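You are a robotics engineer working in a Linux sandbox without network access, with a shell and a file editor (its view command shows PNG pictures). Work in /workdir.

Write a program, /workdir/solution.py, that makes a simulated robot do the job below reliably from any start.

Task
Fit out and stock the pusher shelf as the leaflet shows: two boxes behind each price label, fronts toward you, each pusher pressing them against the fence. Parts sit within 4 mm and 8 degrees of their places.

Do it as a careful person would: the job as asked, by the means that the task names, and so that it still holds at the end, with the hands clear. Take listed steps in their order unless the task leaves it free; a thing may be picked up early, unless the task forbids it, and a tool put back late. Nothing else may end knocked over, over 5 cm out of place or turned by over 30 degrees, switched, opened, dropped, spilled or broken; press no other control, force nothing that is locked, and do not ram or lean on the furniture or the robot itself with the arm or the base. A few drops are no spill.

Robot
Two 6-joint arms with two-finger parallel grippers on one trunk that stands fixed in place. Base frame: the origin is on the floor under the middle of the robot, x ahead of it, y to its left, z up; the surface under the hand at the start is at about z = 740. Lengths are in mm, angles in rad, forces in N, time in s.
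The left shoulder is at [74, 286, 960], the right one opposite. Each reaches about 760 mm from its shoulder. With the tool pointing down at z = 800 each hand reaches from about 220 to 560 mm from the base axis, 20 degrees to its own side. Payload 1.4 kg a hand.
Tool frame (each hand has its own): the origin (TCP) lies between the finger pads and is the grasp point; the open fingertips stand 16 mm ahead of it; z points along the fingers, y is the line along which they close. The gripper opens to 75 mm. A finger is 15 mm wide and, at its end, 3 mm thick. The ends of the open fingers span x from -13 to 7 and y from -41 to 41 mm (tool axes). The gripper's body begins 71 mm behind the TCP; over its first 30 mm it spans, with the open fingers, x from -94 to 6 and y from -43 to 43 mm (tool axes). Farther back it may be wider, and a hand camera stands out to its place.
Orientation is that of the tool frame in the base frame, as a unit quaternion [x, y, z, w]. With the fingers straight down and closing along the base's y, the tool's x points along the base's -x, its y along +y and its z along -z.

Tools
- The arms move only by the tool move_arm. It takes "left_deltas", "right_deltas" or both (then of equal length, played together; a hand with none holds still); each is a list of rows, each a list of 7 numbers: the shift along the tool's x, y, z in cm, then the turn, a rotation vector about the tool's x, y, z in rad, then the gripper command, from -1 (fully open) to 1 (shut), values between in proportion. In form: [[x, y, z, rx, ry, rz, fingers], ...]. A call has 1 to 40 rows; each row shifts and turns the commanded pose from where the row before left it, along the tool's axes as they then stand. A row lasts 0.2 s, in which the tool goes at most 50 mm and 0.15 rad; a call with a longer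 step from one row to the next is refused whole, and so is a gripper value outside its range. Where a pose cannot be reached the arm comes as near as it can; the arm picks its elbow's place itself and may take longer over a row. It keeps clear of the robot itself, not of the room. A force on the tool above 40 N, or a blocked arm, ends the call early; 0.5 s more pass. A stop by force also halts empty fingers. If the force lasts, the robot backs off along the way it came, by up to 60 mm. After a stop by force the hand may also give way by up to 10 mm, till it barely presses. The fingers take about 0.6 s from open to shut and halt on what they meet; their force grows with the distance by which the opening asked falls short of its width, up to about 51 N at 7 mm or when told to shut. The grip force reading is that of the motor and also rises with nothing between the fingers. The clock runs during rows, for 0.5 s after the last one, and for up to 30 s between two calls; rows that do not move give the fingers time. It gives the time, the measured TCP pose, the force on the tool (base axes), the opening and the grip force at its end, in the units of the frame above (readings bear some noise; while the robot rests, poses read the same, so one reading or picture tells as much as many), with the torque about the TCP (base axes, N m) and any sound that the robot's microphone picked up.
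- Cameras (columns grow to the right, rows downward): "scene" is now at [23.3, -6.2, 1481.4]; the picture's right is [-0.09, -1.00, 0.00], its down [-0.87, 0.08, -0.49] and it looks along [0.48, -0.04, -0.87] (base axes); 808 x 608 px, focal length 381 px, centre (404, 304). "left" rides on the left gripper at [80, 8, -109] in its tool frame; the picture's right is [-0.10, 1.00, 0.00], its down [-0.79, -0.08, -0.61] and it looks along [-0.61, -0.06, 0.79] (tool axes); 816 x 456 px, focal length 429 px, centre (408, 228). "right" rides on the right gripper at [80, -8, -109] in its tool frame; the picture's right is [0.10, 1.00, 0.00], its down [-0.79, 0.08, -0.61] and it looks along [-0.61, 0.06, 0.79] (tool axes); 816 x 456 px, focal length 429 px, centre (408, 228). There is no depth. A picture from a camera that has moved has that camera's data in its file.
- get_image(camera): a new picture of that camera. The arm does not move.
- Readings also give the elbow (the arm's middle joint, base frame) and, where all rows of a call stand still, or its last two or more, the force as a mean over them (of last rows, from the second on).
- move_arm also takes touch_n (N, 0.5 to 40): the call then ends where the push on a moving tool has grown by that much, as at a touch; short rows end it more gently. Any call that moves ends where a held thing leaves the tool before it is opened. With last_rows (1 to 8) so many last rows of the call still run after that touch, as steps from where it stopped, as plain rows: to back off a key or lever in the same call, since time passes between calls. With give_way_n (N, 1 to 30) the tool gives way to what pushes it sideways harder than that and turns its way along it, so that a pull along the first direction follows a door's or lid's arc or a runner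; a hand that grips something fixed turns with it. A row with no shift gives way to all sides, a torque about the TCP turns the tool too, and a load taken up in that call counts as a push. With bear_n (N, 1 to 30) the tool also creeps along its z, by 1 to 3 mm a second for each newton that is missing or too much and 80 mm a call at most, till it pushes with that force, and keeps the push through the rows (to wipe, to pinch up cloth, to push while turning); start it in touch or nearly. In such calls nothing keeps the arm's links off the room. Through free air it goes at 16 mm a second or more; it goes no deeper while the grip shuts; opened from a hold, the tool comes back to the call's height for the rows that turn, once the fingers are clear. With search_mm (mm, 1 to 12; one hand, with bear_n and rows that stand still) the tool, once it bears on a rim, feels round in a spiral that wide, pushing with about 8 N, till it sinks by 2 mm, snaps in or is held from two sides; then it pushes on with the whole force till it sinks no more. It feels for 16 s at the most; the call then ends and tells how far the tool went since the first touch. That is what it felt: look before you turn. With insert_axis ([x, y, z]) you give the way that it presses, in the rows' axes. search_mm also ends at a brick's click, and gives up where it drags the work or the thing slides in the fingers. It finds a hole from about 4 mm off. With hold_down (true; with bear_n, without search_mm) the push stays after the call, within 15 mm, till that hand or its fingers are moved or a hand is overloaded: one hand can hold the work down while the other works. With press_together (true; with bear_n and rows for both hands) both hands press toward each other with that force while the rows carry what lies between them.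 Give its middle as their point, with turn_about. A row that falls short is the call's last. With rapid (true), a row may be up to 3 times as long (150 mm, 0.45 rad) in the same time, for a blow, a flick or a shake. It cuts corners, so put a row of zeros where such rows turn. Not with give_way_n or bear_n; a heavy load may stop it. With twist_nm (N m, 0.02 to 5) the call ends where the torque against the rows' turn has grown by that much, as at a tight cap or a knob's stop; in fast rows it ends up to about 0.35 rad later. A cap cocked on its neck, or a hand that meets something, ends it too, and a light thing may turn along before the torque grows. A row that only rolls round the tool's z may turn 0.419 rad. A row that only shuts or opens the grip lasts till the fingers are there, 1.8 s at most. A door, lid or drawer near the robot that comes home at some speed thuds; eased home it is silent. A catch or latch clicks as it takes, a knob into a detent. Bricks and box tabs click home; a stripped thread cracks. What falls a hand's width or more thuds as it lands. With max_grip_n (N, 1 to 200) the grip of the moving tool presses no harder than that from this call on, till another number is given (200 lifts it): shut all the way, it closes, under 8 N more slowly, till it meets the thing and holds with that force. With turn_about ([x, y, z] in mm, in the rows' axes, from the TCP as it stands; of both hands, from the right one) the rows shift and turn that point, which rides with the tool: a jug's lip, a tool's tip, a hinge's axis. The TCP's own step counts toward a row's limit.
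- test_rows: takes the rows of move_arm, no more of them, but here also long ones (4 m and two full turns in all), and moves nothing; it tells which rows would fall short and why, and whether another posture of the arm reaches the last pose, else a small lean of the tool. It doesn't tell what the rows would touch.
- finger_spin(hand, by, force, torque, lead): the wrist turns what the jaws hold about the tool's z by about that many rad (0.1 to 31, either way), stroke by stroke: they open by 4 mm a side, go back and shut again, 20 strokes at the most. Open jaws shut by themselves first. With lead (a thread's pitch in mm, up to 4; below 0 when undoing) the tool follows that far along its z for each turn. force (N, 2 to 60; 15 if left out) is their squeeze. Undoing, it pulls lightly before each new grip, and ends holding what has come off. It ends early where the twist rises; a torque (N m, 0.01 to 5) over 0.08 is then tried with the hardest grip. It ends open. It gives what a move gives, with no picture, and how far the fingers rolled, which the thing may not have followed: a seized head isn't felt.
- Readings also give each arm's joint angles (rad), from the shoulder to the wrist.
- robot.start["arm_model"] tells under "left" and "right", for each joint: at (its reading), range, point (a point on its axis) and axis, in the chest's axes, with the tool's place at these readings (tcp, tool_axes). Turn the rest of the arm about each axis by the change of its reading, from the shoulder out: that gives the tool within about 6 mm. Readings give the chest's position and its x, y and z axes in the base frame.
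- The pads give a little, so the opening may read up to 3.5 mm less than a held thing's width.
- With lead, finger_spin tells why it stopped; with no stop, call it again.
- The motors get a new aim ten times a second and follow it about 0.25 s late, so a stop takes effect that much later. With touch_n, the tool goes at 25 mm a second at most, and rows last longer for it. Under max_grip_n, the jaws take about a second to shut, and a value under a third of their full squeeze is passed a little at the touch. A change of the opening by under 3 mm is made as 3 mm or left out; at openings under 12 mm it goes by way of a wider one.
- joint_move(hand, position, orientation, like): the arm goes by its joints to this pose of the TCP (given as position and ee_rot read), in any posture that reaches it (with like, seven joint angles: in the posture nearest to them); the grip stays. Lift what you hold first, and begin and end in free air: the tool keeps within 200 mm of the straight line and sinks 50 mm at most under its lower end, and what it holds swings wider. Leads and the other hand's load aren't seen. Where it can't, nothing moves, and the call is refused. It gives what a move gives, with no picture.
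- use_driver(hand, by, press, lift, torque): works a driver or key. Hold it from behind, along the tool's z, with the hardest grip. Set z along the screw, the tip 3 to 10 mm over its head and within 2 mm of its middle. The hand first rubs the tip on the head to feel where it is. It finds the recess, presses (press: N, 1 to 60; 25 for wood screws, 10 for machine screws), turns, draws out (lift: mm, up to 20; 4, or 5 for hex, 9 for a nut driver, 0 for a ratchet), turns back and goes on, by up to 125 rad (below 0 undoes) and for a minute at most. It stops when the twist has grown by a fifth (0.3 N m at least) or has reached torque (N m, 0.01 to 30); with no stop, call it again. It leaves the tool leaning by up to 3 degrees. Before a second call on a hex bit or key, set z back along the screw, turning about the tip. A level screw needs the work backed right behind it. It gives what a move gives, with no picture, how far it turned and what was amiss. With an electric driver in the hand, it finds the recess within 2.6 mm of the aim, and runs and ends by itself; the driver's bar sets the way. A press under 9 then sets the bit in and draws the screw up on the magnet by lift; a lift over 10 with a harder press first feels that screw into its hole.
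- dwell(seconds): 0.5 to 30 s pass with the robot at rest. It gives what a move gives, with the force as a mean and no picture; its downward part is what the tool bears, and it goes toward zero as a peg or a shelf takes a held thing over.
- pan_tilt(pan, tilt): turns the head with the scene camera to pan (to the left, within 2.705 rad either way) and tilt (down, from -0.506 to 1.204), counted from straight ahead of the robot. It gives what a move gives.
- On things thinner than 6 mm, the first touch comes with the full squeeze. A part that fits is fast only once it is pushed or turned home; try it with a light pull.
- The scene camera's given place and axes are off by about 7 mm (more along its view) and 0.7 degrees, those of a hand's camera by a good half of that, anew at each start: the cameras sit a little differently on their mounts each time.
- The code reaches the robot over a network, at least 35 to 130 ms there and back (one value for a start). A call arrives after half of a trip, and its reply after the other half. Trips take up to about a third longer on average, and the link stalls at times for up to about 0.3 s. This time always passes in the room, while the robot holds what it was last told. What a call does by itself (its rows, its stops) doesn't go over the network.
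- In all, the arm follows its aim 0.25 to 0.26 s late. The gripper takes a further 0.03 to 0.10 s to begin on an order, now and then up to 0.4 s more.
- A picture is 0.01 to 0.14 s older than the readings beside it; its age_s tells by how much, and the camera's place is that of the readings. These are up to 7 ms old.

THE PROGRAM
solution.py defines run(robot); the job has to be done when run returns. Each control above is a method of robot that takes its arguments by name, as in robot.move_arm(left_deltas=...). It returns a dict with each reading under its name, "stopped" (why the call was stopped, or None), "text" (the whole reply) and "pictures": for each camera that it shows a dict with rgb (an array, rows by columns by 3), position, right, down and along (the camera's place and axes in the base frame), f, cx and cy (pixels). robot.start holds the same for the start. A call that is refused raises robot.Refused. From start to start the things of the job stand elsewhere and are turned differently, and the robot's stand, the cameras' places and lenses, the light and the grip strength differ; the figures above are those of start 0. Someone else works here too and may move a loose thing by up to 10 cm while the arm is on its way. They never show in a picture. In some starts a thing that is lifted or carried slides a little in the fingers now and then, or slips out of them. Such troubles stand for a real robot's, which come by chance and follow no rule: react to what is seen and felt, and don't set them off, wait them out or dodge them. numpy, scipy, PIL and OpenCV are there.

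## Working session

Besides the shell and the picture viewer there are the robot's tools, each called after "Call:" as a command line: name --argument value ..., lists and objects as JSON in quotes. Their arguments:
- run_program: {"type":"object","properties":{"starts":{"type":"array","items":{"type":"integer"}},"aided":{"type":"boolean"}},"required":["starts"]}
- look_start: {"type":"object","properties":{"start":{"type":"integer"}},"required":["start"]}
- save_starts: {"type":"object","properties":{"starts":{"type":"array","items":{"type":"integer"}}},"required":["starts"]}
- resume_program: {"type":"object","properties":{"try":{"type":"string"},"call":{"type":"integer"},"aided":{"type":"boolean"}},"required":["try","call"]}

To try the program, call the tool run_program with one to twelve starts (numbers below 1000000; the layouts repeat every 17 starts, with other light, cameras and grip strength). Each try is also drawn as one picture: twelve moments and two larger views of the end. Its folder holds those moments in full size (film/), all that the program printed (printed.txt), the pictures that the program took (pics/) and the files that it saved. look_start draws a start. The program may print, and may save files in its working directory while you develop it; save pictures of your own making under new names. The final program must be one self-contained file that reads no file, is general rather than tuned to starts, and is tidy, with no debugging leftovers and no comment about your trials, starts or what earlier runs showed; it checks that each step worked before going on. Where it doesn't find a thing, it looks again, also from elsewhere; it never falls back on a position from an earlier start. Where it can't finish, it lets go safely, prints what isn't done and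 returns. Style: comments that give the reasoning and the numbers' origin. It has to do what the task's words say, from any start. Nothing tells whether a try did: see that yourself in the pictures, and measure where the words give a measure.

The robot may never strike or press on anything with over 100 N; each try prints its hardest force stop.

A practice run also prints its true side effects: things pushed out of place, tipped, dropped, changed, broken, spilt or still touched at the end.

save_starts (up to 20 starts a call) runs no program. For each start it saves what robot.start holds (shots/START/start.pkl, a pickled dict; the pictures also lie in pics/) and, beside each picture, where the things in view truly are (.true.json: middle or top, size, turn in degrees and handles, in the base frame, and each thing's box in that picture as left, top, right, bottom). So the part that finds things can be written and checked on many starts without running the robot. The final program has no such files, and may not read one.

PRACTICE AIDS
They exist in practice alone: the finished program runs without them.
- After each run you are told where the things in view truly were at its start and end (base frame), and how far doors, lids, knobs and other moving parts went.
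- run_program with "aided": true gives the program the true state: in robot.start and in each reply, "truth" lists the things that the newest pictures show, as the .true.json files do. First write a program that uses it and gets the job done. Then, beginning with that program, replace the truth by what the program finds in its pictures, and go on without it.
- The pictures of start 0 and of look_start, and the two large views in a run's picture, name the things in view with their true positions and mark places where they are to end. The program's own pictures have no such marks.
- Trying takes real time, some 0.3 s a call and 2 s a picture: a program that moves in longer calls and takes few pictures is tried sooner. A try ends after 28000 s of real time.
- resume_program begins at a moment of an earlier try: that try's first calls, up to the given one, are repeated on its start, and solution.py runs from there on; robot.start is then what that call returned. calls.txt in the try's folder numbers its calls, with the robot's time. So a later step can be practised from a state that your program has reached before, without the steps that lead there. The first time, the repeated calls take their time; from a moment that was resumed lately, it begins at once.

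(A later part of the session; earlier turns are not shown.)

```bash
cd /workdir; dev/bak.sh r027; cat src/g_job.py
```

```text
# ------------------------------------------------------------------ handling

PARK = np.array([-0.85, -0.2, 1.8, 1.2, np.pi / 2, 0])      # out of the head camera's view of the table

# How things go in: the height of the rim above their seat, the height below which an end is surely
# in (the soft arm's readings sink up to 6 mm into what they press on), 1 if the ends go inside the
# rim and -1 if over it, and the pitch (degrees) that keeps one end above the rim as the other enters.
SEATS = {"divider": (12, 6.5, 1, 5.5), "fence": (12, 6.5, 1, 2.8), "strip": (17, 7.5, -1, 3.2),
         "rose": (54, 48.5, 1, 8), "tea": (54, 48.5, 1, 8), "plaster": (54, 48.5, 1, 13)}
MASS = {"divider": 0.06, "fence": 0.1, "strip": 0.06, "rose": 0.1, "tea": 0.1, "plaster": 0.05}
FREE_SIGHT = (0, -0.27), (0.9, 0.25)            # middle and half size of a hand picture's part without fingers
MATCHED = 0.36                                  # edges that lie at random match up to about 0.3
SQUEEZE = {"rose": 30, "tea": 30, "plaster": 22}            # N; a plaster box caves in at about 37


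class Entry:
    """The way of a held thing into its seat, one end first. Places are given by the foot of that
    leading end: along toward the end of its seat, aside and up, all from where it will rest."""

    def __init__(self, arm, seat):
        self.arm, self.seat = arm, seat
        self.rim, self.within, self.inward, self.pitch = SEATS[arm.held.kind]
        rooms = {}
        for self.end in (-1, 1):
            # The end on the camera's side is nearest to the wrist's axes and wanders least.
            rooms[self.end] = min(arm.room(self.at(-5, 0, self.rim + 4)), 0.12) + 0.01 * self.end * arm.grip[0, 0]
        self.end = max(rooms, key=rooms.get)

    def at(self, along, aside, up, level=False, yaw=0):
        """The tool's pose."""
        tip = self.end * self.arm.held.shape.high[0]
        return (shift(z=up) @ self.seat @ shift(tip + along * self.end * self.inward, aside) @ turn(2, yaw * DEG)
                @ turn(1, 0 if level else self.end * self.pitch * DEG) @ shift(-tip) @ inv(self.arm.grip))

    def ends(self):
        """The places of the leading and of the trailing end."""
        thing = self.arm.held
        tips = np.outer([self.end, -self.end], [thing.shape.high[0], 0, 0])
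        off = put(thing.T, tips) - put(self.seat, tips)
        return np.c_[(off @ self.seat[:3, :2]) * [self.end * self.inward, 1], off[:, 2]]

    def entered(self):
        """Whether each end is below the rim."""
        return self.ends()[:, 2] < self.within


class Worker:
    """The two arms at work in the world. One moves at a time; the other is parked."""

    def __init__(self, robot):
        self.robot, self.world = robot, None
        self.source = None                      # where the thing in hand was taken from the table
        self.arms = [Arm(robot, name) for name in SIDE]

    # ---- getting about

    def outline(self, arm):
        """Points on the hand and on what it holds, in the tool's axes."""
        points = hand_points(round(arm.opening))
        return np.vstack([points, put(arm.grip, own_points(arm.held.kind))]) if arm.held else points

    def travel(self, arm, q):
        way = route(arm, q, self.outline(arm), Relief(self.world.solids(without=arm.held)), self.world.ground)
        check(way, "no clear way for the hand")
        if len(way) > 1:
            stopped = arm.swing(*way[:-1])
            check(not stopped, stopped)
        # The last course is a move of its own, so that it starts from where the arm has really got to.
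        stopped = arm.swing(course(arm, arm.q, q))
        check(not stopped, stopped)

    def park(self, arms):
        for arm in arms:
            if np.abs(arm.q - PARK).max() > 0.15:
                self.travel(arm, PARK)

    def go(self, arm, T):
        self.park(other for other in self.arms if other is not arm)
        self.travel(arm, arm.joints_for(T))

    def glide(self, arm, *poses, step=15):
        stopped = arm.move(*poses, step=step)
        check(not stopped, stopped)

    def creep(self, arm, T, stages=3):
        """A short move in stages, each of which takes back what friction has bent the last one by."""
        start = arm.T
        for k in range(stages):
            self.glide(arm, blend(start, T, (k + 1) / stages), step=5)

    # ---- looking with the hand

    def sight(self, arm, wanted=None, reach=9):
        """Take a hand picture and learn from it. The view's `found` tells each thing's match and
        number of points."""
        world, picture, best = self.world, arm.look(), None
        before = {t: t.T for t in world.things if t is not arm.held and t is not world.leaflet}
        if arm.held:
            arm.check_grip(picture)
        # A right fit rates about 0.6. One that rates less may have locked on the neighbours of the
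        # shelf's many parallel lines, so a wider search follows.
        for wide in (False, True) if arm.calibrated else (True,):
            view = copy.copy(picture)
            for thing, T in before.items():
                thing.T, thing.C = T, None
            if wide:
                arm.place(view, doubt=25)
                pixels, rolls = (24, [0]) if arm.calibrated else (75, np.arange(-9, 10, 3))
                aim_camera(view, [*before], world.things, pixels, rolls)
            view.found = world.refine(view, [*before], wanted, reach)
            match, counts = np.array(list(view.found.values())).T
            view.match = match @ counts / counts.sum() if counts.sum() > 80 else 0
            if not best or view.match > best.match + 0.05:
                best, after = view, {t: t.T for t in before}
            if view.match > 0.55 or counts.sum() < 150:
                break
        for thing, T in after.items():
            thing.T = T
        if best.match > MATCHED:
            arm.learn(best)
        if arm.held:
            arm.held.T = arm.T @ arm.grip
        return best

    def lookouts(self, arm, target, distances):
        """Tool poses, well above everything and within the table's width (there are walls beyond),
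        from which the hand's camera sees the target."""
        T = looks_at(arm, target, distances)
        T = T[self.world.within(T[:, :3, 3], -400, 400, 560)]
        return T[Relief(self.world.solids()).gap(T, hand_points(75)[::3], WIDE) > 60]

    def nearer_arm(self, point):
        return self.arms[int(point[1] < 0)]

    def side_views(self, arm, thing):
        """Hand pictures of a thing, one after another, from about 35 degrees beside it and with as
        much of it in sight as can be."""
        T = self.lookouts(arm, put(thing.T, thing.shape.high * [0, 0, 0.5]), (260, 330))
        cameras = T @ arm.mount
        eyes = put(inv(thing.T), cameras[:, :3, 3])
        costs = np.abs(np.abs(eyes[:, 1]) / np.linalg.norm(eyes, axis=1) - 0.6) + np.abs(eyes[:, 0]) / 1000
        costs += np.linalg.norm(arm.joints_for(T) - arm.q, axis=1) / 20
        points = put(thing.T, block(*np.linspace(thing.shape.low, thing.shape.high, 3).T))
        P = put_all(inv(cameras), points)
        costs += (np.abs(P[..., :2] / P[..., 2:] - FREE_SIGHT[0]) > FREE_SIGHT[1]).any(2).mean(1)
        others = [t for t in self.world.things if t is not thing]
        for k in np.argsort(costs)[:40]:
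            depths = [t.shape.hit(put(inv(t.T), cameras[k, :3, 3]), (points - cameras[k, :3, 3]) @ t.T[:3, :3])[0]
                      for t in others]
            costs[k] += (np.min(depths, 0) < 1).mean() - 1
        for _ in range(min(len(T), 3)):
            k = costs.argmin()
            costs += 2 * (np.linalg.norm(eyes - eyes[k], axis=1) < 120)
            self.go(arm, T[k])
            yield self.sight(arm, None if thing.home else thing, 25)

    def inspect(self, thing):
        """Confirm where a loose thing stands and which way it faces."""
        if not thing.on_shelf and self.world.within(thing.T[:3, 3], FENCE_X - 6, 167, 179):     # it has dropped there
            thing.T = shift(z=DECK if thing.kind in LANES else FLOOR) @ thing.T
        thing.inspected = any(view.found[thing][0] > MATCHED and self.world.check_front(view, thing)
                              for view in self.side_views(self.nearer_arm(thing.T[:3, 3]), thing))
        if thing.inspected:
            self.world.note_ground(thing)
        return thing.inspected

    def search_around(self, point):
        """Look down on a point of the table with a hand's camera, for the parts that are missing."""
        arm = self.nearer_arm(point)
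        T = self.lookouts(arm, point, (380, 440))
        if len(T):
            self.go(arm, T[(T @ arm.mount)[:, 2, 3].argmax()])
            self.world.find_missing(Finder(self.sight(arm).halved()))

    def account_for_parts(self):
        """Make sure of every loose part: one that is overlooked could be run into."""
        world = self.world
        places = list(put(world.shelf.T, block((-100, 120), (0, 230, -230, 440, -440), [0])))
        for _ in range(40):
            unsure = [t for t in world.parts if not (t.home or t.inspected)]
            if unsure:
                thing = max(unsure, key=lambda t: t.T[1, 3])
                if not self.inspect(thing):
                    note("   NOT THERE", thing.kind, show(thing.T))
                    world.parts.remove(thing)
                    places.insert(0, thing.T[:3, 3])
            elif world.missing() and places:
                self.search_around(places.pop(0))
        check(not world.missing(), "not found standing on the table: " + ", ".join(world.missing()))

    def seated(self, arm, thing, seat):
        """Whether a part that has just been let go sits in its seat, the right way round."""
        shown = False
        for view in self.side_views(arm, thing):
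            thing.T, shown = seat, shown or view.found[thing][0] > 0.5
            if verdict := seating(view, thing, self.world.things, SEATS[thing.kind][0]):
                return verdict > 0 and self.world.check_front(view, thing) >= 0
        return shown

    def calibrate(self, arm):
        """Look at the shelf from five postures, each as unlike the earlier ones as can be."""
        T = self.lookouts(arm, put(self.world.shelf.T, np.array([40, 60 * arm.side, 20])), (280, 340))
        q = arm.joints_for(T)
        novelty, seen, matches = -np.linalg.norm(q - np.median(q, 0), axis=1), [], 0
        for k in range(5):
            seen.append(novelty.argmax())
            novelty = np.linalg.norm(q[:, None] - q[seen], axis=2).min(1)
            self.go(arm, T[seen[-1]])
            if k == 0:
                arm.find_fingers()
            matches += self.sight(arm).match > MATCHED
        arm.calibrated = matches >= 4
        if not arm.calibrated:
            arm.forget()
            raise Trouble(f"the {arm.name} hand's pictures don't fit the shelf")

    # ---- taking and leaving

    def take(self, arm, thing, grip, opening):
        arm.open_to(opening)
        for rise, least in ((2 * RISE, 0.2), (RISE, 0.32)):
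            above, lean = hover(arm, thing.T @ grip.take, rise, astride=True)
            if np.isfinite(lean):
                self.go(arm, above)
                view = self.sight(arm, thing)
                check(view.found[thing][0] > least, f"the {thing.kind} is not where it was")
        T = thing.T @ grip.take
        arm.settle(hover(arm, T, RISE, astride=True)[0], 2, 1, 2)
        self.glide(arm, T)
        arm.settle(T)
        note("   at grip", tw(inv(arm.T) @ T), arm.room(T))
        check(arm.miss(T)[0] < 5, "the fingers met something")
        arm.open_to(0, max_grip_n=SQUEEZE.get(thing.kind, 200))
        arm.play(arm.still(2))
        check(-3.5 < arm.opening - grip.width < 2.5 + grip.span - grip.width, "the fingers missed")
        # The pads centre the thing and turn it flat; in their own plane it stays where it was.
        short = twist(untwist(inv(T) @ arm.T) * [1, 0, 1, 0, 1, 0])
        arm.hold(thing, inv(grip.T @ short), grip.release)
        arm.load = MASS[thing.kind]
        self.glide(arm, hover(arm, arm.T, RISE, astride=True)[0])
        if grip.slant:
            arm.hold(thing, inv(grip.held_at(arm.opening) @ short), grip.release)

    def let_go(self, arm, rest):
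        """Leave the held thing, which will come to rest at this pose."""
        arm.relax()
        arm.held.T, arm.held, arm.load = rest, None, 0.0
        arm.open_to(arm.release)
        self.glide(arm, hover(arm, arm.T, RISE)[0], step=10)

    def bring(self, arm, stop):
        """Carry the held thing to above a stop, and see there how it sits in the fingers."""
        for _ in range(3):
            grip = arm.grip
            self.go(arm, hover(arm, arm.tool_for(shift(stop.beyond) @ stop.T), stop.rise + RISE * arm.swung)[0])
            self.sight(arm)
            if arm.grip is grip or arm.swung:
                break

    def set_down(self, arm, stop):
        self.bring(arm, stop)
        T = arm.tool_for(stop.T)
        self.glide(arm, shift(z=6) @ T, step=10)
        arm.settle(shift(z=6) @ T, 1.5, 0.5, 2)
        self.glide(arm, shift(z=-9) @ T, step=4)
        rest = arm.T @ inv(T) @ stop.T
        self.let_go(arm, standing(*rest[:2, 3], yaw_of(rest)))

    def put_back(self, arm):
        """Set the held thing down on the table, if possible where it came from."""
        planner = Planner([arm], arm.held, self.world.solids(without=arm.held), self.world.ground)
        stop = planner.resting_place(arm, arm.tool_for(pose()), self.source)
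        check(stop, "no place to set it down")
        self.set_down(arm, stop)

    def put_below(self, arm):
        """The last resort: lower the held thing onto whatever lies below it."""
        thing, relief = arm.held, Relief(self.world.solids(without=arm.held))
        arm.move(shift(z=-relief.gap(arm.T, self.outline(arm))) @ arm.T, step=8)
        self.let_go(arm, standing(*thing.T[:2, 3], yaw_of(thing.T)))

    def seat_part(self, arm, stop):
        """Put a thin part in as a person would: one end first, pecking about until it drops below
        the rim; then along to the seat's end, which lines up the other end; then level."""
        entry, kind = Entry(arm, stop.T), arm.held.kind
        at, rim = entry.at, entry.rim
        asides = np.arange(-5, 5.1, 0.25)
        odds = np.exp(-0.5 * (asides / 1.8) ** 2)   # of the seat's lying there; it has 1.2 mm of play a side
        strays = [0]                            # by how much the joints' friction bends the way down
        for along in [-5] * 4 + [-8] * 6:
            aside = asides[gaussian_filter(odds, 3).argmax()] - np.mean(strays)
            self.glide(arm, at(along, aside, rim + 4), step=12)
            arm.settle(at(along, aside, rim + 4), 0.6, 0.2, 2)
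            self.glide(arm, at(along, aside, min(rim - 15, -1)), step=5)
            note("peck", along, aside, entry.ends().ravel())
            if entry.entered()[0]:
                break
            odds[np.abs(asides - entry.ends()[0, 1]) < 1.1] *= 0.2
            strays.append(entry.ends()[0, 1] - aside)
            arm.relax()
        check(entry.entered()[0], f"the {kind} did not find its way in")
        # The end stays pressed down meanwhile, or it climbs the wall that it is pushed against.
        # If it stops short of where the seat should end, it may only have stuck.
        along, aside, _ = entry.ends()[0]
        for _ in range(2):
            aim = max(along, 0) + 10
            self.glide(arm, at(aim, aside, min(rim - 12, 2)), step=4)
            note("slid", entry.ends().ravel())
            along = entry.ends()[0, 0]
            if 0.25 < along < aim - 5:
                break
        check(along < aim - 5, f"the {kind} did not meet the end of its seat")
        along += 2
        self.glide(arm, at(along, aside, -2, True), step=2)
        note("down", entry.ends().ravel())
        # If the other end has caught on the rim, work it in: along, to and fro sideways, and down.
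        for _ in range(2):
            if entry.ends()[:, 2].max() > 3.5:
                self.glide(arm, *(at(along, aside, -3, True, yaw) for yaw in (1.5, -1.5, 0)), step=2)
                note("pushed", entry.ends().ravel())
        # With one end in a slot it can't fall over, and a look tells more about the other end than
        # the readings do. The strip would fall off its rib, so it has to be in with both.
        _, asides, ups = entry.ends().T
        trailing = ups[1] < rim if entry.inward > 0 else entry.entered()[1] and abs(asides.mean()) < 4.5
        check(entry.entered()[0] and trailing, f"the {kind} did not go down")

    def watch(self, arm):
        """Look at the held thing. To make up for a wide swing, the hand would have to lean onto its neighbours."""
        self.sight(arm)
        check(not arm.swung, f"the {arm.held.kind} has swung round in the fingers")

    def lower_box(self, arm, stop):
        """Lower a box between two dividers, which leave it 5 mm: one end first, then over to that
        side, level, and back to the middle. A box that catches turns in the fingers, which the
        readings don't show, so the camera watches."""
        entry, kind, off = Entry(arm, stop.T), arm.held.kind, 0
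        at, rim = entry.at, entry.rim
        for _ in range(4):
            self.glide(arm, at(off - 8, 0, rim + 12), step=12)
            self.creep(arm, at(off - 8, 0, rim - 12))
            self.watch(arm)
            note("peck", off - 8, 0, entry.ends().ravel())
            if entry.entered()[0]:
                self.creep(arm, at(off + 3, 0, rim - 11), 2)
                self.creep(arm, at(off + 3, 0, rim - 15, True), 2)
                self.watch(arm)
                note("levelled", entry.ends().ravel())
                if entry.entered().all():
                    break
            off += 5 if entry.entered()[0] else -5
            arm.relax()
            self.glide(arm, shift(z=20) @ arm.T)
        else:
            raise Trouble(f"the {kind} box did not find its way in")
        self.creep(arm, at(off, 0, 10, True), 2)
        if arm.room(shift(z=10) @ stop.end @ inv(arm.grip)) > 0.05:
            entry.seat = stop.end
            self.glide(arm, at(off, 0, 9, True), step=6)
        arm.settle(at(off, 0, 7, True), 1, 0.5, 2)
        self.glide(arm, at(off, 0, -5, True), step=4)
        self.sight(arm)
        note("down", entry.ends().ravel())
        check(entry.ends()[:, 2].max() < 8, f"the {kind} box did not go all the way down")

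    def plan(self, things, goals):
        """The cheapest first carry toward a goal for any of these things: its planner, hand, grip and stop."""
        world, least, best = self.world, np.inf, None
        for thing in things:
            planner = Planner(self.arms, thing, world.solids(without=thing), world.ground)
            leg = planner.first_leg(goals, least)
            if leg and leg[0] < least:
                least, best = leg[0], (planner, *leg[1:])
        check(best, "none is within reach")
        return best

    def carry(self, kind, goals, home):
        """Bring a loose thing of this kind to one of the goals, or at least a stage nearer.
        One that lies askew on the shelf goes first."""
        loose = [t for t in self.world.parts if t.kind == kind and not t.home]
        planner, arm, grip, stop = self.plan([t for t in loose if t.on_shelf] or loose, goals)
        thing = planner.thing
        note("leg", arm.name, kind, show(thing.T), show(grip.T), grip.slant, "goal" if stop in goals else "relay", show(stop.T))
        if not thing.on_shelf:
            self.source = thing.T
        try:
            self.take(arm, thing, grip, planner.opening(arm, grip)[0])
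            if stop not in goals:
                return self.set_down(arm, stop)
            self.bring(arm, stop)
            check(not arm.swung, f"the {kind} has swung round in the fingers")
            if kind in LANES:
                self.lower_box(arm, stop)
                thing.home = home
                # One that leans toward the robot falls back on its foot.
                middle = put(thing.T, thing.shape.low * [0, 1, 0]) + thing.shape.high[1] * self.world.shelf.T[:3, 0]
                self.let_go(arm, standing(*middle[:2], yaw_of(stop.T), TABLE + DECK))
                self.sight(arm, thing)
                note("placed", tw(inv(stop.end) @ thing.T))
            else:
                self.seat_part(arm, stop)
                thing.home = home
                self.let_go(arm, stop.T)
                check(self.seated(arm, thing, stop.T), f"the {kind} does not sit right")
        except Trouble:
            thing.home, thing.inspected = None, False
            arm.mishaps[grip] += 1
            raise

    def shove(self, lane, distance, overrun):
        """Move a pusher by this distance with shut fingers."""
        world, pusher = self.world, self.world.pushers[lane]
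        fixed = Relief(STAND + solids_of(t for t in world.things if t is not pusher and t not in world.boxes_in(lane)))
        plan = Planner(self.arms, pusher, world.solids(without=pusher), world.ground).shove(distance, overrun, fixed)
        check(plan, "the pusher is out of reach")
        arm, start, mark = plan
        along = world.shelf.T[:3, 0] * np.sign(distance)
        arm.open_to(0)
        self.go(arm, hover(arm, start, 35)[0])
        self.sight(arm)
        self.glide(arm, start)
        arm.settle(start, 1.5, 1, 2)
        for _ in range(4):
            self.glide(arm, mark, step=12)
            note("shove", arm.name, tw(inv(pose(mark[:3, 3])) @ pose(arm.T[:3, 3]))[:3])
            if (mark - arm.T)[:3, 3] @ along < 2:
                break
        if distance > 0:
            arm.relax()
        pusher.T = world.pusher_at(lane, PUSHER_LOCK if distance > 0 else stocked_travel(lane))
        self.glide(arm, pose(-12 * along) @ arm.T, hover(arm, pose(-12 * along) @ arm.T, 35)[0])


def stocked_travel(lane):
    """How far back two boxes that stand against the fence hold their pusher."""
    return FENCE_FACE + 4 * SHAPES[lane].high[1] - SHAPES["pusher"].low[0] - PUSHER_X


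# ------------------------------------------------------------------ the job

class Job(Worker):

    def __init__(self, robot):
        super().__init__(robot)
        self.head_error = pose()                # the head camera's true pose in its given one
        self.tries = collections.Counter()      # per step

    def filled(self, home):
        return any(t.home == home for t in self.world.parts)

    def stock(self, lane, home):
        world = self.world
        for box in world.parts:
            # One that has slipped out of the fingers into its place may stay there.
            T = inv(world.shelf.T) @ box.T
            in_place = box.on_shelf and abs(T[1, 3] - LANES[lane]) < 6 and T[1, 0] < -0.99
            if box.kind == lane and in_place and not box.home:
                box.home = home
                return
        backs = [put(inv(world.shelf.T) @ t.T, t.shape.corners)[:, 0].max() for t in world.boxes_in(lane)]
        # The fingers pass above the fence, but need 14 mm between two boxes.
        self.carry(lane, lane_goals(world.shelf, lane, max(backs, default=FENCE_FACE - 11) + 14), home)

    def release(self, lane):
        """Pull a pusher off its lock, and see that it has pressed the boxes against the fence.
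        Print on the lids passes for edges, so the back box has to match better there than where it was."""
        world = self.world
        back, _, _ = moving = [*world.boxes_in(lane), world.pushers[lane]]
        stayed = [Thing(t.kind, t.T, spread(1, 0.5)) for t in moving]
        others = [t for t in world.things if t not in moving]
        # At the end of its reach the finger may come down 10 mm farther back than meant.
        self.shove(lane, -26 - 6 * min(self.tries[f"release the {lane} pusher"] - 1, 2), -20)
        self.survey()
        check(world.travel(lane) < PUSHER_LOCK - 6, "the pusher is still locked")
        for view in self.side_views(self.nearer_arm(back.T[:3, 3]), back):
            (match, count), rival = view.found[back], fit(view, stayed, others + stayed, (2, 1.2, 0.7))[0][0]
            note("released", match, count, rival)
            if count > 30 and match > max(rival + 0.1, 0.42):
                return
        for thing, old in zip(moving, stayed):
            thing.T = old.T
        raise Trouble("the boxes have not moved up to the fence")

    def stages_left(self):
        """What the leaflet shows and is not done yet, stage by stage: the names of each stage's
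        steps, and what does them. Within a stage the order is free."""
        world = self.world

        def fitting(kind, seats):
            return {name: functools.partial(self.carry, kind, seat_goals(world.shelf, kind, y), name)
                    for name, y in seats.items() if not self.filled(name)}

        # The middle lane comes first, while the hand can still lean over the outer ones.
        rows = [{f"{row} {lane} box": functools.partial(self.stock, lane, f"{row} {lane} box")
                 for lane in ("tea", "plaster", "rose") if not self.filled(f"{row} {lane} box")}
                for row in ("front", "back")]
        unfilled = [lane for lane in LANES if len(world.boxes_in(lane)) < 2]
        locks = {f"lock the {lane} pusher": functools.partial(self.shove, lane, PUSHER_LOCK + 2 - world.travel(lane), 4)
                 for lane in unfilled if world.travel(lane) < PUSHER_LOCK - 6}
        releases = {f"release the {lane} pusher": functools.partial(self.release, lane)
                    for lane in LANES if lane in unfilled or world.travel(lane) > stocked_travel(lane) + 4}
        stages = [fitting("divider", {f"divider {k + 1}": y for k, y in enumerate(POCKET_YS)}),
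                  fitting("fence", {"fence": 0}), fitting("strip", {"price strip": 0}), locks, *rows, releases]
        return list(filter(None, stages))

    def survey(self):
        self.park(self.arms)
        view = View(self.robot.get_image(camera="scene")["pictures"]["scene"])
        view.T, view.C = view.given @ self.head_error, spread(2, 0.2) if self.world else view.C
        view.hidden = view.cover(STAND[:1] + [s for arm in self.arms for s in arm.solids()], 3)
        finder = Finder(view)
        self.world = self.world or World(finder)
        self.world.survey(finder)
        self.head_error = inv(view.given) @ view.T
        return view

    def find_shelf(self):
        """The first look. With the head straight and tilted by 1 rad, the whole table is in view."""
        for arm in self.arms:
            arm.swing(course(arm, arm.q, PARK))
        for pan, tilt in ((0, 1.0), (0.2, 0.85), (-0.2, 0.85), (0, 1.15), (0, 0.7)):
            self.robot.pan_tilt(pan=pan, tilt=tilt)
            with contextlib.suppress(Trouble):
                self.survey()
                break
        check(self.world, "the shelf and its leaflet are not in sight")
        self.robot.pan_tilt(pan=0, tilt=1.0)

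    def look_round(self):
        for arm in self.arms:
            if not arm.calibrated:
                self.calibrate(arm)
        self.survey()
        self.account_for_parts()

    def recover(self, last):
        """Put back what a hand holds, and lift the hands clear."""
        for arm in self.arms:
            if arm.held and last:
                self.put_below(arm)
            elif arm.held:
                arm.relax()
                arm.move(hover(arm, arm.T, RISE)[0])
                self.put_back(arm)
            elif np.abs(arm.q - PARK).max() > 0.15:
                arm.relax()
                arm.open_to(max(arm.opening + 10, 20))
                arm.move(hover(arm, arm.T, RISE)[0])

    def attempt(self, name, action):
        """Whether an action has worked. After trouble, the hands are made free for the next one."""
        for k in range(5):
            try:
                self.recover(k == 4) if k else action()
                return k == 0
            except (Trouble, self.robot.Refused) as trouble:
                print(f"{name}: {trouble}")
        return False

    def work(self):
        """Each round looks afresh and takes a step of the first stage that is not done, so one that
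        has failed is tried again. One that keeps failing lets the others of its stage go first."""
        self.find_shelf()
        tries = self.tries
        while max(tries.values(), default=0) < 12 and not any(arm.held for arm in self.arms):
            if not self.attempt("looking round", self.look_round):
                tries["looking round"] += 4
            elif stages := self.stages_left():
                name = min(stages[0], key=lambda name: tries[name] // 5)
                note("STEP", name)
                tries[name] += 1
                self.attempt(name, stages[0][name])
            else:
                return


def run(robot):
    job = Job(robot)
    try:
        job.work()
        job.park(job.arms)
    except (Trouble, robot.Refused) as trouble:
        print(f"Stopped: {trouble}")
    left = [name for stage in job.stages_left() for name in stage] if job.world else ["everything"]
    print("Not done: " + ", ".join(left) if left else "The shelf is fitted out and stocked.")
```

```bash
cd /workdir; cat src/d_arm.py; cat dev/log.py
```

```text
# ------------------------------------------------------------------ the arms

class Trouble(Exception):
    """A step went wrong in a way that a fresh look and another try may mend."""


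def check(condition, trouble):
    if not condition:
        raise Trouble(trouble)


class Arm:
    """One arm, steered by its true poses. Its errors are learnt with a Kalman filter: the seat of
    its base (6 numbers), joint offsets (6), sag per torque (6) and the camera's seat (6)."""

    SAG = np.array([0, 0.06, 0.12, 1.0, 1.0, 0]) * DEG          # usual values, per N m
    SCATTER = spread(0.5, 0.15)                                 # what the model leaves unexplained
    DRIFT = np.diag(np.r_[[0.4] * 3, np.zeros(6), [0.1 * DEG] * 3, np.zeros(12)] ** 2)   # with each swing

    def __init__(self, robot, name):
        self.robot, self.name, self.side = robot, name, SIDE[name]
        self.held, self.grip, self.likeness = None, None, None  # a thing, its pose in the tool, its looks
        self.gripped, self.release = 0.0, 0.0                   # the openings that hold it and let it go
        self.swung = False                                      # whether it hangs loosely in the fingers
        self.load = 0.0                                         # kg
        self.mishaps = collections.Counter()                    # per grip, so that retries vary
        self.strain = np.zeros(6)                               # by how much moves have fallen short
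        self.forget()
        self.take(robot.start)
        self.fingers = -1.0
        self.mount = inv(self.read) @ View(robot.start["pictures"][name]).given

    def forget(self):
        """Start from the errors that the robot's description leads one to expect."""
        self.calibrated = False
        self.x = np.r_[np.zeros(12), self.SAG, np.zeros(6)]
        self.P = np.diag(np.r_[[12] * 3, [0.7 * DEG] * 3, np.array([1, 1, 1, 3, 3, 3]) * DEG,
                               0.7 * self.SAG + 1e-5, 3, 3, 5, [0.3 * DEG] * 3] ** 2)

    def take(self, reply):
        """Note the readings. The joint angles tell the tool's turn more finely than ee_rot."""
        angles = np.delete(reply[self.name + "_joint angles"], 2)
        self.read = pose(reply[self.name + "_position"], links(self.side, angles)[3][:3, :3])
        self.q = solve_joints(self.side, self.read)
        self.opening = reply[self.name + "_gripper_width"]
        self.stopped = reply["stopped"]

    def base(self, x):
        seat = shift(60, 300 * self.side, 900)
        return seat @ twist(x[:6]) @ inv(seat)

    def joint_errors(self, q, x):
        return x[6:12] + x[12:18] * gravity_torques(self.side, q, self.load)

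    def true_links(self, q, x=None):
        x = self.x if x is None else x
        return [self.base(x) @ T for T in links(self.side, q + self.joint_errors(q, x))]

    @property
    def T(self):
        """The tool's true pose."""
        return self.true_links(self.q)[3]

    @property
    def camera_seat(self):
        return self.mount @ twist(self.x[18:])

    def joints_for(self, T):
        """The readings at which the tool is truly at T."""
        q = solve_joints(self.side, inv(self.base(self.x)) @ T)
        return q - self.joint_errors(q - self.x[6:12], self.x)

    def room(self, T):
        return joint_room(self.joints_for(T))

    def solids(self):
        """Rough hulls of the whole arm, for masking it in pictures."""
        *joints, tool = self.true_links(self.q)
        ball = block(*[(-48, 48)] * 3)
        balls = [put(T, ball) for T in joints + [tool @ shift(*-TCP)]]
        return ([np.vstack(balls[k:k + 2]) for k in range(3)]
                + [put(tool, s) for s in hand_solids(self.opening)])

    # ---- learning

    def place(self, view, doubt=0):
        """Give a hand picture the pose and covariance that follow from what is known of the arm."""
        def camera(x):
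            return self.true_links(q, x)[3] @ self.mount @ twist(x[18:])

        q = solve_joints(self.side, view.given @ inv(self.mount))
        view.T, view.P = camera(self.x), self.P + doubt * self.DRIFT
        view.slopes = np.array([untwist(inv(view.T) @ camera(self.x + d)) for d in 1e-5 * np.eye(24)]).T * 1e5
        view.C = view.slopes @ view.P @ view.slopes.T + self.SCATTER
        view.expected = view.T, view.C

    def look(self):
        view = View(self.robot.get_image(camera=self.name)["pictures"][self.name])
        self.place(view)
        tool = view.T @ inv(self.camera_seat)
        view.hidden = view.cover([put(tool, s) for s in hand_solids(self.opening)[:8]], 4)
        return view

    def learn(self, view):
        """Take over what a fit against the shelf has told about the camera's pose."""
        T0, C0 = view.expected
        gain = view.P @ view.slopes.T @ np.linalg.inv(C0)
        self.x = self.x + gain @ untwist(inv(T0) @ view.T)
        self.P = view.P - gain @ (C0 - view.C) @ gain.T

    def find_fingers(self):
        """Learn the camera's seat from the fingers' outline."""
        view = self.look()
        view.hidden[:] = False
        view.hidden[335:] = True                # below this row the slides join the outline
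        # The fingers are the darkest thing in sight; clipping the rest removes its edges.
        view.T = self.camera_seat
        inside = view.cover(finger_solids(self.opening)) & ~view.hidden
        view.image = np.minimum(view.image, 1.7 * np.percentile(view.image[inside], 60))
        fingers = Thing("fingers", pose(), shape=Shape(finger_solids(self.opening)))
        T0, view.C = view.T, self.P[18:, 18:].copy()
        C0 = view.C
        for widths in ((20, 14, 10, 7, 5, 3), (2, 1.2, 0.7)):
            # Wide rounds only bring the outline near; the covariance must not hold them back.
            view.C = C0 * (25 if widths[0] > 2 else 1)
            match = fit(view, [fingers], [fingers], widths, outline_only=True)[0][0]
        if match > 0.45:
            C = view.C + spread(0.2, 0.05)
            gain = self.P[:, 18:] @ np.linalg.inv(C0)
            self.x = self.x + gain @ untwist(inv(T0) @ view.T)
            self.P = self.P - gain @ (C0 - C) @ gain.T
        note("   fingers", match)

    def hold(self, thing, grip, release):
        """Note that the fingers hold a thing at this pose in the tool, and how it looks there."""
        self.held, self.grip, self.release, self.gripped, self.swung = thing, grip, release, self.opening, False
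        self.likeness = Likeness(self.look(), self.camera_seat, thing.shape, grip, self.opening)
        note("   bias", "opening", self.opening)

    def check_grip(self, view):
        """Follow a slide of the held thing, if it is larger than the scatter of what is seen."""
        likeness, seen = self.likeness.follow(view)
        corners = self.held.shape.corners
        moved = np.linalg.norm(put(seen, corners) - put(self.grip, corners), axis=1).max()
        note("   slide", tw(seen @ inv(self.likeness.grip))[[0, 2, 4]], moved, likeness)
        if likeness > 0.3 and moved > (1.5 if self.held.kind in LANES else 0.035 * corners.max()):
            self.grip = seen
        self.swung |= likeness < 0.3 or abs(self.turned()) > 12 * DEG
        self.held.T = self.T @ self.grip

    def turned(self):
        """The angle by which the held thing has turned between the pads."""
        return untwist(self.grip @ inv(self.likeness.grip))[4]

    def tool_for(self, T):
        """The tool's pose that leaves the held thing at T. One that hangs loosely turns back by
        itself as it is set down."""
        return T @ inv(turn(1, -self.turned() * self.swung) @ self.grip)

    # ---- moving

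    def rows_through(self, readings, step):
        """Rows that lead from the first reading through the others, at most `step` mm each."""
        rows, (at, *readings) = [], readings
        for T in readings:
            v = untwist(inv(at) @ T)
            n = int(max(np.linalg.norm(v[:3]) / step, np.linalg.norm(v[3:]) / 0.14)) + 1
            for k in range(n):
                along = twist(v * k / n)[:3, :3].T @ v[:3]
                rows.append([*(along / n / 10), *(v[3:] / n), self.fingers])
            at = T
        return rows

    def play(self, rows, **options):
        rows = [[float(number) for number in row] for row in rows]
        for k in range(0, len(rows), 40):
            self.take(self.robot.move_arm(**{self.name + "_deltas": rows[k:k + 40]}, **options))
            if thing := self.held:
                thing.T = self.T @ self.grip
                if self.opening < 0.5 * self.gripped:
                    self.held, self.load = None, 0.0
                    thing.T = standing(*thing.T[:2, 3], yaw_of(thing.T))
                    thing.home, thing.inspected = None, False
                    raise Trouble(f"the {thing.kind} has slipped out of the fingers")
            if self.stopped:
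                break
        return self.stopped

    def still(self, count=1):
        return [[0, 0, 0, 0, 0, 0, self.fingers]] * count

    def move(self, *poses, step=30, **options):
        """Straight moves through true poses. Returns why it stopped early, or None."""
        q = self.joints_for(np.array(poses))
        check(joint_room(q).min() > -0.02, "the way leads out of reach")
        readings = [self.read, *links(self.side, q)[3]]
        stopped = self.play(self.rows_through(readings, step), **options)
        self.strain = np.zeros(6) if stopped else self.strain + untwist(inv(self.read) @ readings[-1])
        return stopped

    def relax(self):
        """Take back what the moves since the last `settle` have fallen short by, so that the tool
        no longer presses on what stopped it."""
        self.play(self.rows_through([self.read, self.read @ twist(-self.strain)], 10))
        self.strain = np.zeros(6)

    def swing(self, *courses):
        """Move through series of postures; with a load more slowly. The arm trails its aim by a
        quarter of a second, so it waits two rows at each corner lest it cut it."""
        readings, most = [self.read], np.array([42, 0.125]) * (0.6 if self.held else 1)     # mm and rad a row
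        self.P = self.P + self.DRIFT
        for postures in courses:
            T = links(self.side, postures)[3]
            steps = np.linalg.norm(np.reshape([untwist(d) for d in inv(T[:-1]) @ T[1:]], (-1, 2, 3)), axis=2)
            rows = np.r_[0, (steps / most).max(1).cumsum()]
            marks = np.r_[np.linspace(0, rows[-1], int(rows[-1]) + 2)[1:], rows[-1], rows[-1]]
            readings += list(links(self.side, np.transpose([np.interp(marks, rows, q) for q in postures.T]))[3])
        return self.play(self.rows_through(readings[:-2], 49)) or self.rest()

    def rest(self):
        """Wait until the tool stands still: after a swing the joints may still be catching up."""
        for _ in range(6):
            before = self.read
            if self.play(self.still()) or np.abs(self.read - before).max() < 0.5:
                break
            note("   RESTING", np.abs(self.read - before).max())
        return self.stopped

    def miss(self, T):
        """How far the tool is from T: mm and degrees."""
        v = untwist(inv(self.T) @ T)
        return np.linalg.norm(v[:3]), np.linalg.norm(v[3:]) / DEG

    def settle(self, T, mm=0.7, degrees=0.3, tries=4):
        """Friction leaves the tool short of its command; add the rest until it is there."""
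        for _ in range(tries):
            if np.all(np.less(self.miss(T), (mm, degrees))) or self.move(T):
                break
        self.strain = np.zeros(6)

    def open_to(self, width, **options):
        self.fingers = float(np.clip(1 - width / 37.5, -1, 1))
        return self.play(self.still(2), **options)

# ---- logging for practice runs
LOG = open("log.txt", "w", buffering=1)
LOOKS = open("looks.pkl", "wb")
def note(*a):
    if a[0] == "   bias": SPY.bias_pic = SPY.pics
    if a[0] == "   found" and a[2] > 0.5: return
    print(f"[{SPY.calls} {SPY.clock:.0f}]", *[np.round(x, 2) if isinstance(x, (float, np.ndarray)) else x for x in a], file=LOG)

class Spy:
    """Counts calls and keeps the last truth."""
    def __init__(s, robot):
        s.robot, s.start, s.Refused = robot, robot.start, robot.Refused
        s.pics = s.bias_pic = 0
        s.calls, s.clock, s.truth, s.frame = 0, 0, robot.start.get("truth"), None
    def __getattr__(s, name):
        def call(**k):
            r = getattr(s.robot, name)(**k)
            s.calls += 1; s.clock = r.get("clock", s.clock)
            if name == "get_image": s.truth = r.get("truth"); s.pics += 1
            said = [l for l in r["text"].split("\n") if l and not l.startswith(("left_", "right_", "chest", "head", "clock", "left joints", "right joints", "stops so far"))]
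            if name != "get_image" and (said or r["stopped"]): note("   SAID", r["stopped"], said)
            return r
        return call

def true_of(thing, beyond=0):
    c = [t for t in SPY.truth or [] if KINDS.get(t["name"]) == thing.kind]
    if not c: return None
    T = SPY.frame @ thing.T
    mid = put(T, (thing.shape.low + thing.shape.high) / 2)
    t = min(c, key=lambda t: np.linalg.norm(np.array(t["centre"]) - mid))
    yaw = t["yaw"] + (90 if thing.kind == "divider" else 0) - yaw_of(T) / DEG
    yaw = (yaw + 180) % 360 - 180 if thing.kind in PRINTED and thing.inspected else (yaw + 90) % 180 - 90
    tilt = np.degrees(np.arccos(min(1, T[2, 2]))); d = (np.array(t['centre']) - mid) @ T[:3, :3]
    if max(np.abs(d).max(), abs(yaw)) < beyond: return None
    return f"true-est {d.round(1)} dyaw {yaw:.1f} tilt {t['tilt']} (est {tilt:.0f})"

def keep(view, world, flip):
    Image.fromarray(overlay(view, world.things, k=1, flip=flip)).save(f"o{SPY.calls:04d}.jpg", quality=88)

_sight = Worker.sight
def sight(self, arm, wanted=None, reach=9):
    x0 = arm.T
    w = self.world; before = [(t.kind, t.T, t.home, t.inspected) for t in w.things]; state = {k: v for k, v in arm.__dict__.items() if k not in ("robot", "held", "mishaps", "likeness")}
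    view = _sight(self, arm, wanted, reach)
    pickle.dump(dict(call=SPY.calls, pic=SPY.pics, before=before, after=[t.T for t in w.things], arm=state, T=view.T, C=view.C, truth=SPY.truth, frame=SPY.frame, reach=reach, bias_pic=SPY.bias_pic,
                     wanted=w.things.index(wanted) if wanted else None, held=w.things.index(arm.held) if arm.held else None), LOOKS); LOOKS.flush()
    t = wanted or arm.held
    note("  look", arm.name[0], " ".join(f"{k.kind[:2]}{m:.2f}/{c}" for k, (m, c) in view.found.items() if c > 15), "corr", tw(inv(x0) @ arm.T), true_of(t) if t else "", f"w={arm.opening}")
    keep(view, self.world, True)
    return view
Worker.sight = sight

_survey = Job.survey
def survey(self):
    view = _survey(self)
    w = self.world
    if SPY.truth:
        if SPY.frame is None:
            # rigid map from my world frame to the true one, from the parts
            A = np.array([t.T[:2, 3] for t in w.parts]); tr = true_things(SPY.truth)
            B = np.array([min((u for u in tr if u.kind == t.kind), key=lambda u: np.linalg.norm(u.T[:2, 3] - t.T[:2, 3])).T[:2, 3] for t in w.parts])
            a, b = A - A.mean(0), B - B.mean(0); yaw = np.arctan2((a[:, 0] * b[:, 1] - a[:, 1] * b[:, 0]).sum(), (a * b).sum())
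            S = shift(*B.mean(0)) @ turn(2, yaw) @ shift(*-A.mean(0)) @ w.shelf.T
            S = standing(round((S[0, 3] - 6) / 50) * 50 + 6, round(S[1, 3] / 50) * 50, 0)
            SPY.frame = S @ inv(w.shelf.T); note("shelf", show(w.shelf.T), show(S))
        for t in SPY.truth:
            if t.get("tilt", 0) > 3 and t["name"] != "leaflet": note("TILTED", t)
        for t in w.parts:
            s = true_of(t, 4)
            if s: note("  OFF", t.kind, t.home, s)
    note("survey: pushers", [round(w.travel(k), 1) for k in LANES], "missing", w.missing())
    keep(view, w, False)
    return view
Job.survey = survey

_run = run
def run(robot):
    global SPY
    SPY = Spy(robot); t0 = time.time()
    try:
        _run(SPY)
    finally:
        print("real", round(time.time() - t0), "cpu", round(time.process_time()), "calls", SPY.calls)

_work_note = note
def dump(job, name):
    w = job.world
    d = dict(arms=[{k: v for k, v in a.__dict__.items() if k not in ("robot", "held", "mishaps", "likeness")} for a in job.arms],
             shelf=w.shelf.T, leaflet=w.leaflet.T, pushers={k: p.T for k, p in w.pushers.items()}, ground=w.ground,
             parts=[(t.kind, t.T, t.home, t.inspected) for t in w.parts], frame=SPY.frame)
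    pickle.dump(d, open(name, "wb"))
_survey2 = Job.survey
def survey2(self):
    view = _survey2(self)
    dump(self, f"s{SPY.calls:04d}.pkl")
    return view
Job.survey = survey2

import faulthandler, resource
FAULT = open("fault.txt", "w"); faulthandler.enable(FAULT)
_survey3 = Job.survey
def survey3(self):
    note("   rss", resource.getrusage(resource.RUSAGE_SELF).ru_maxrss // 1024)
    return _survey3(self)
Job.survey = survey3
```

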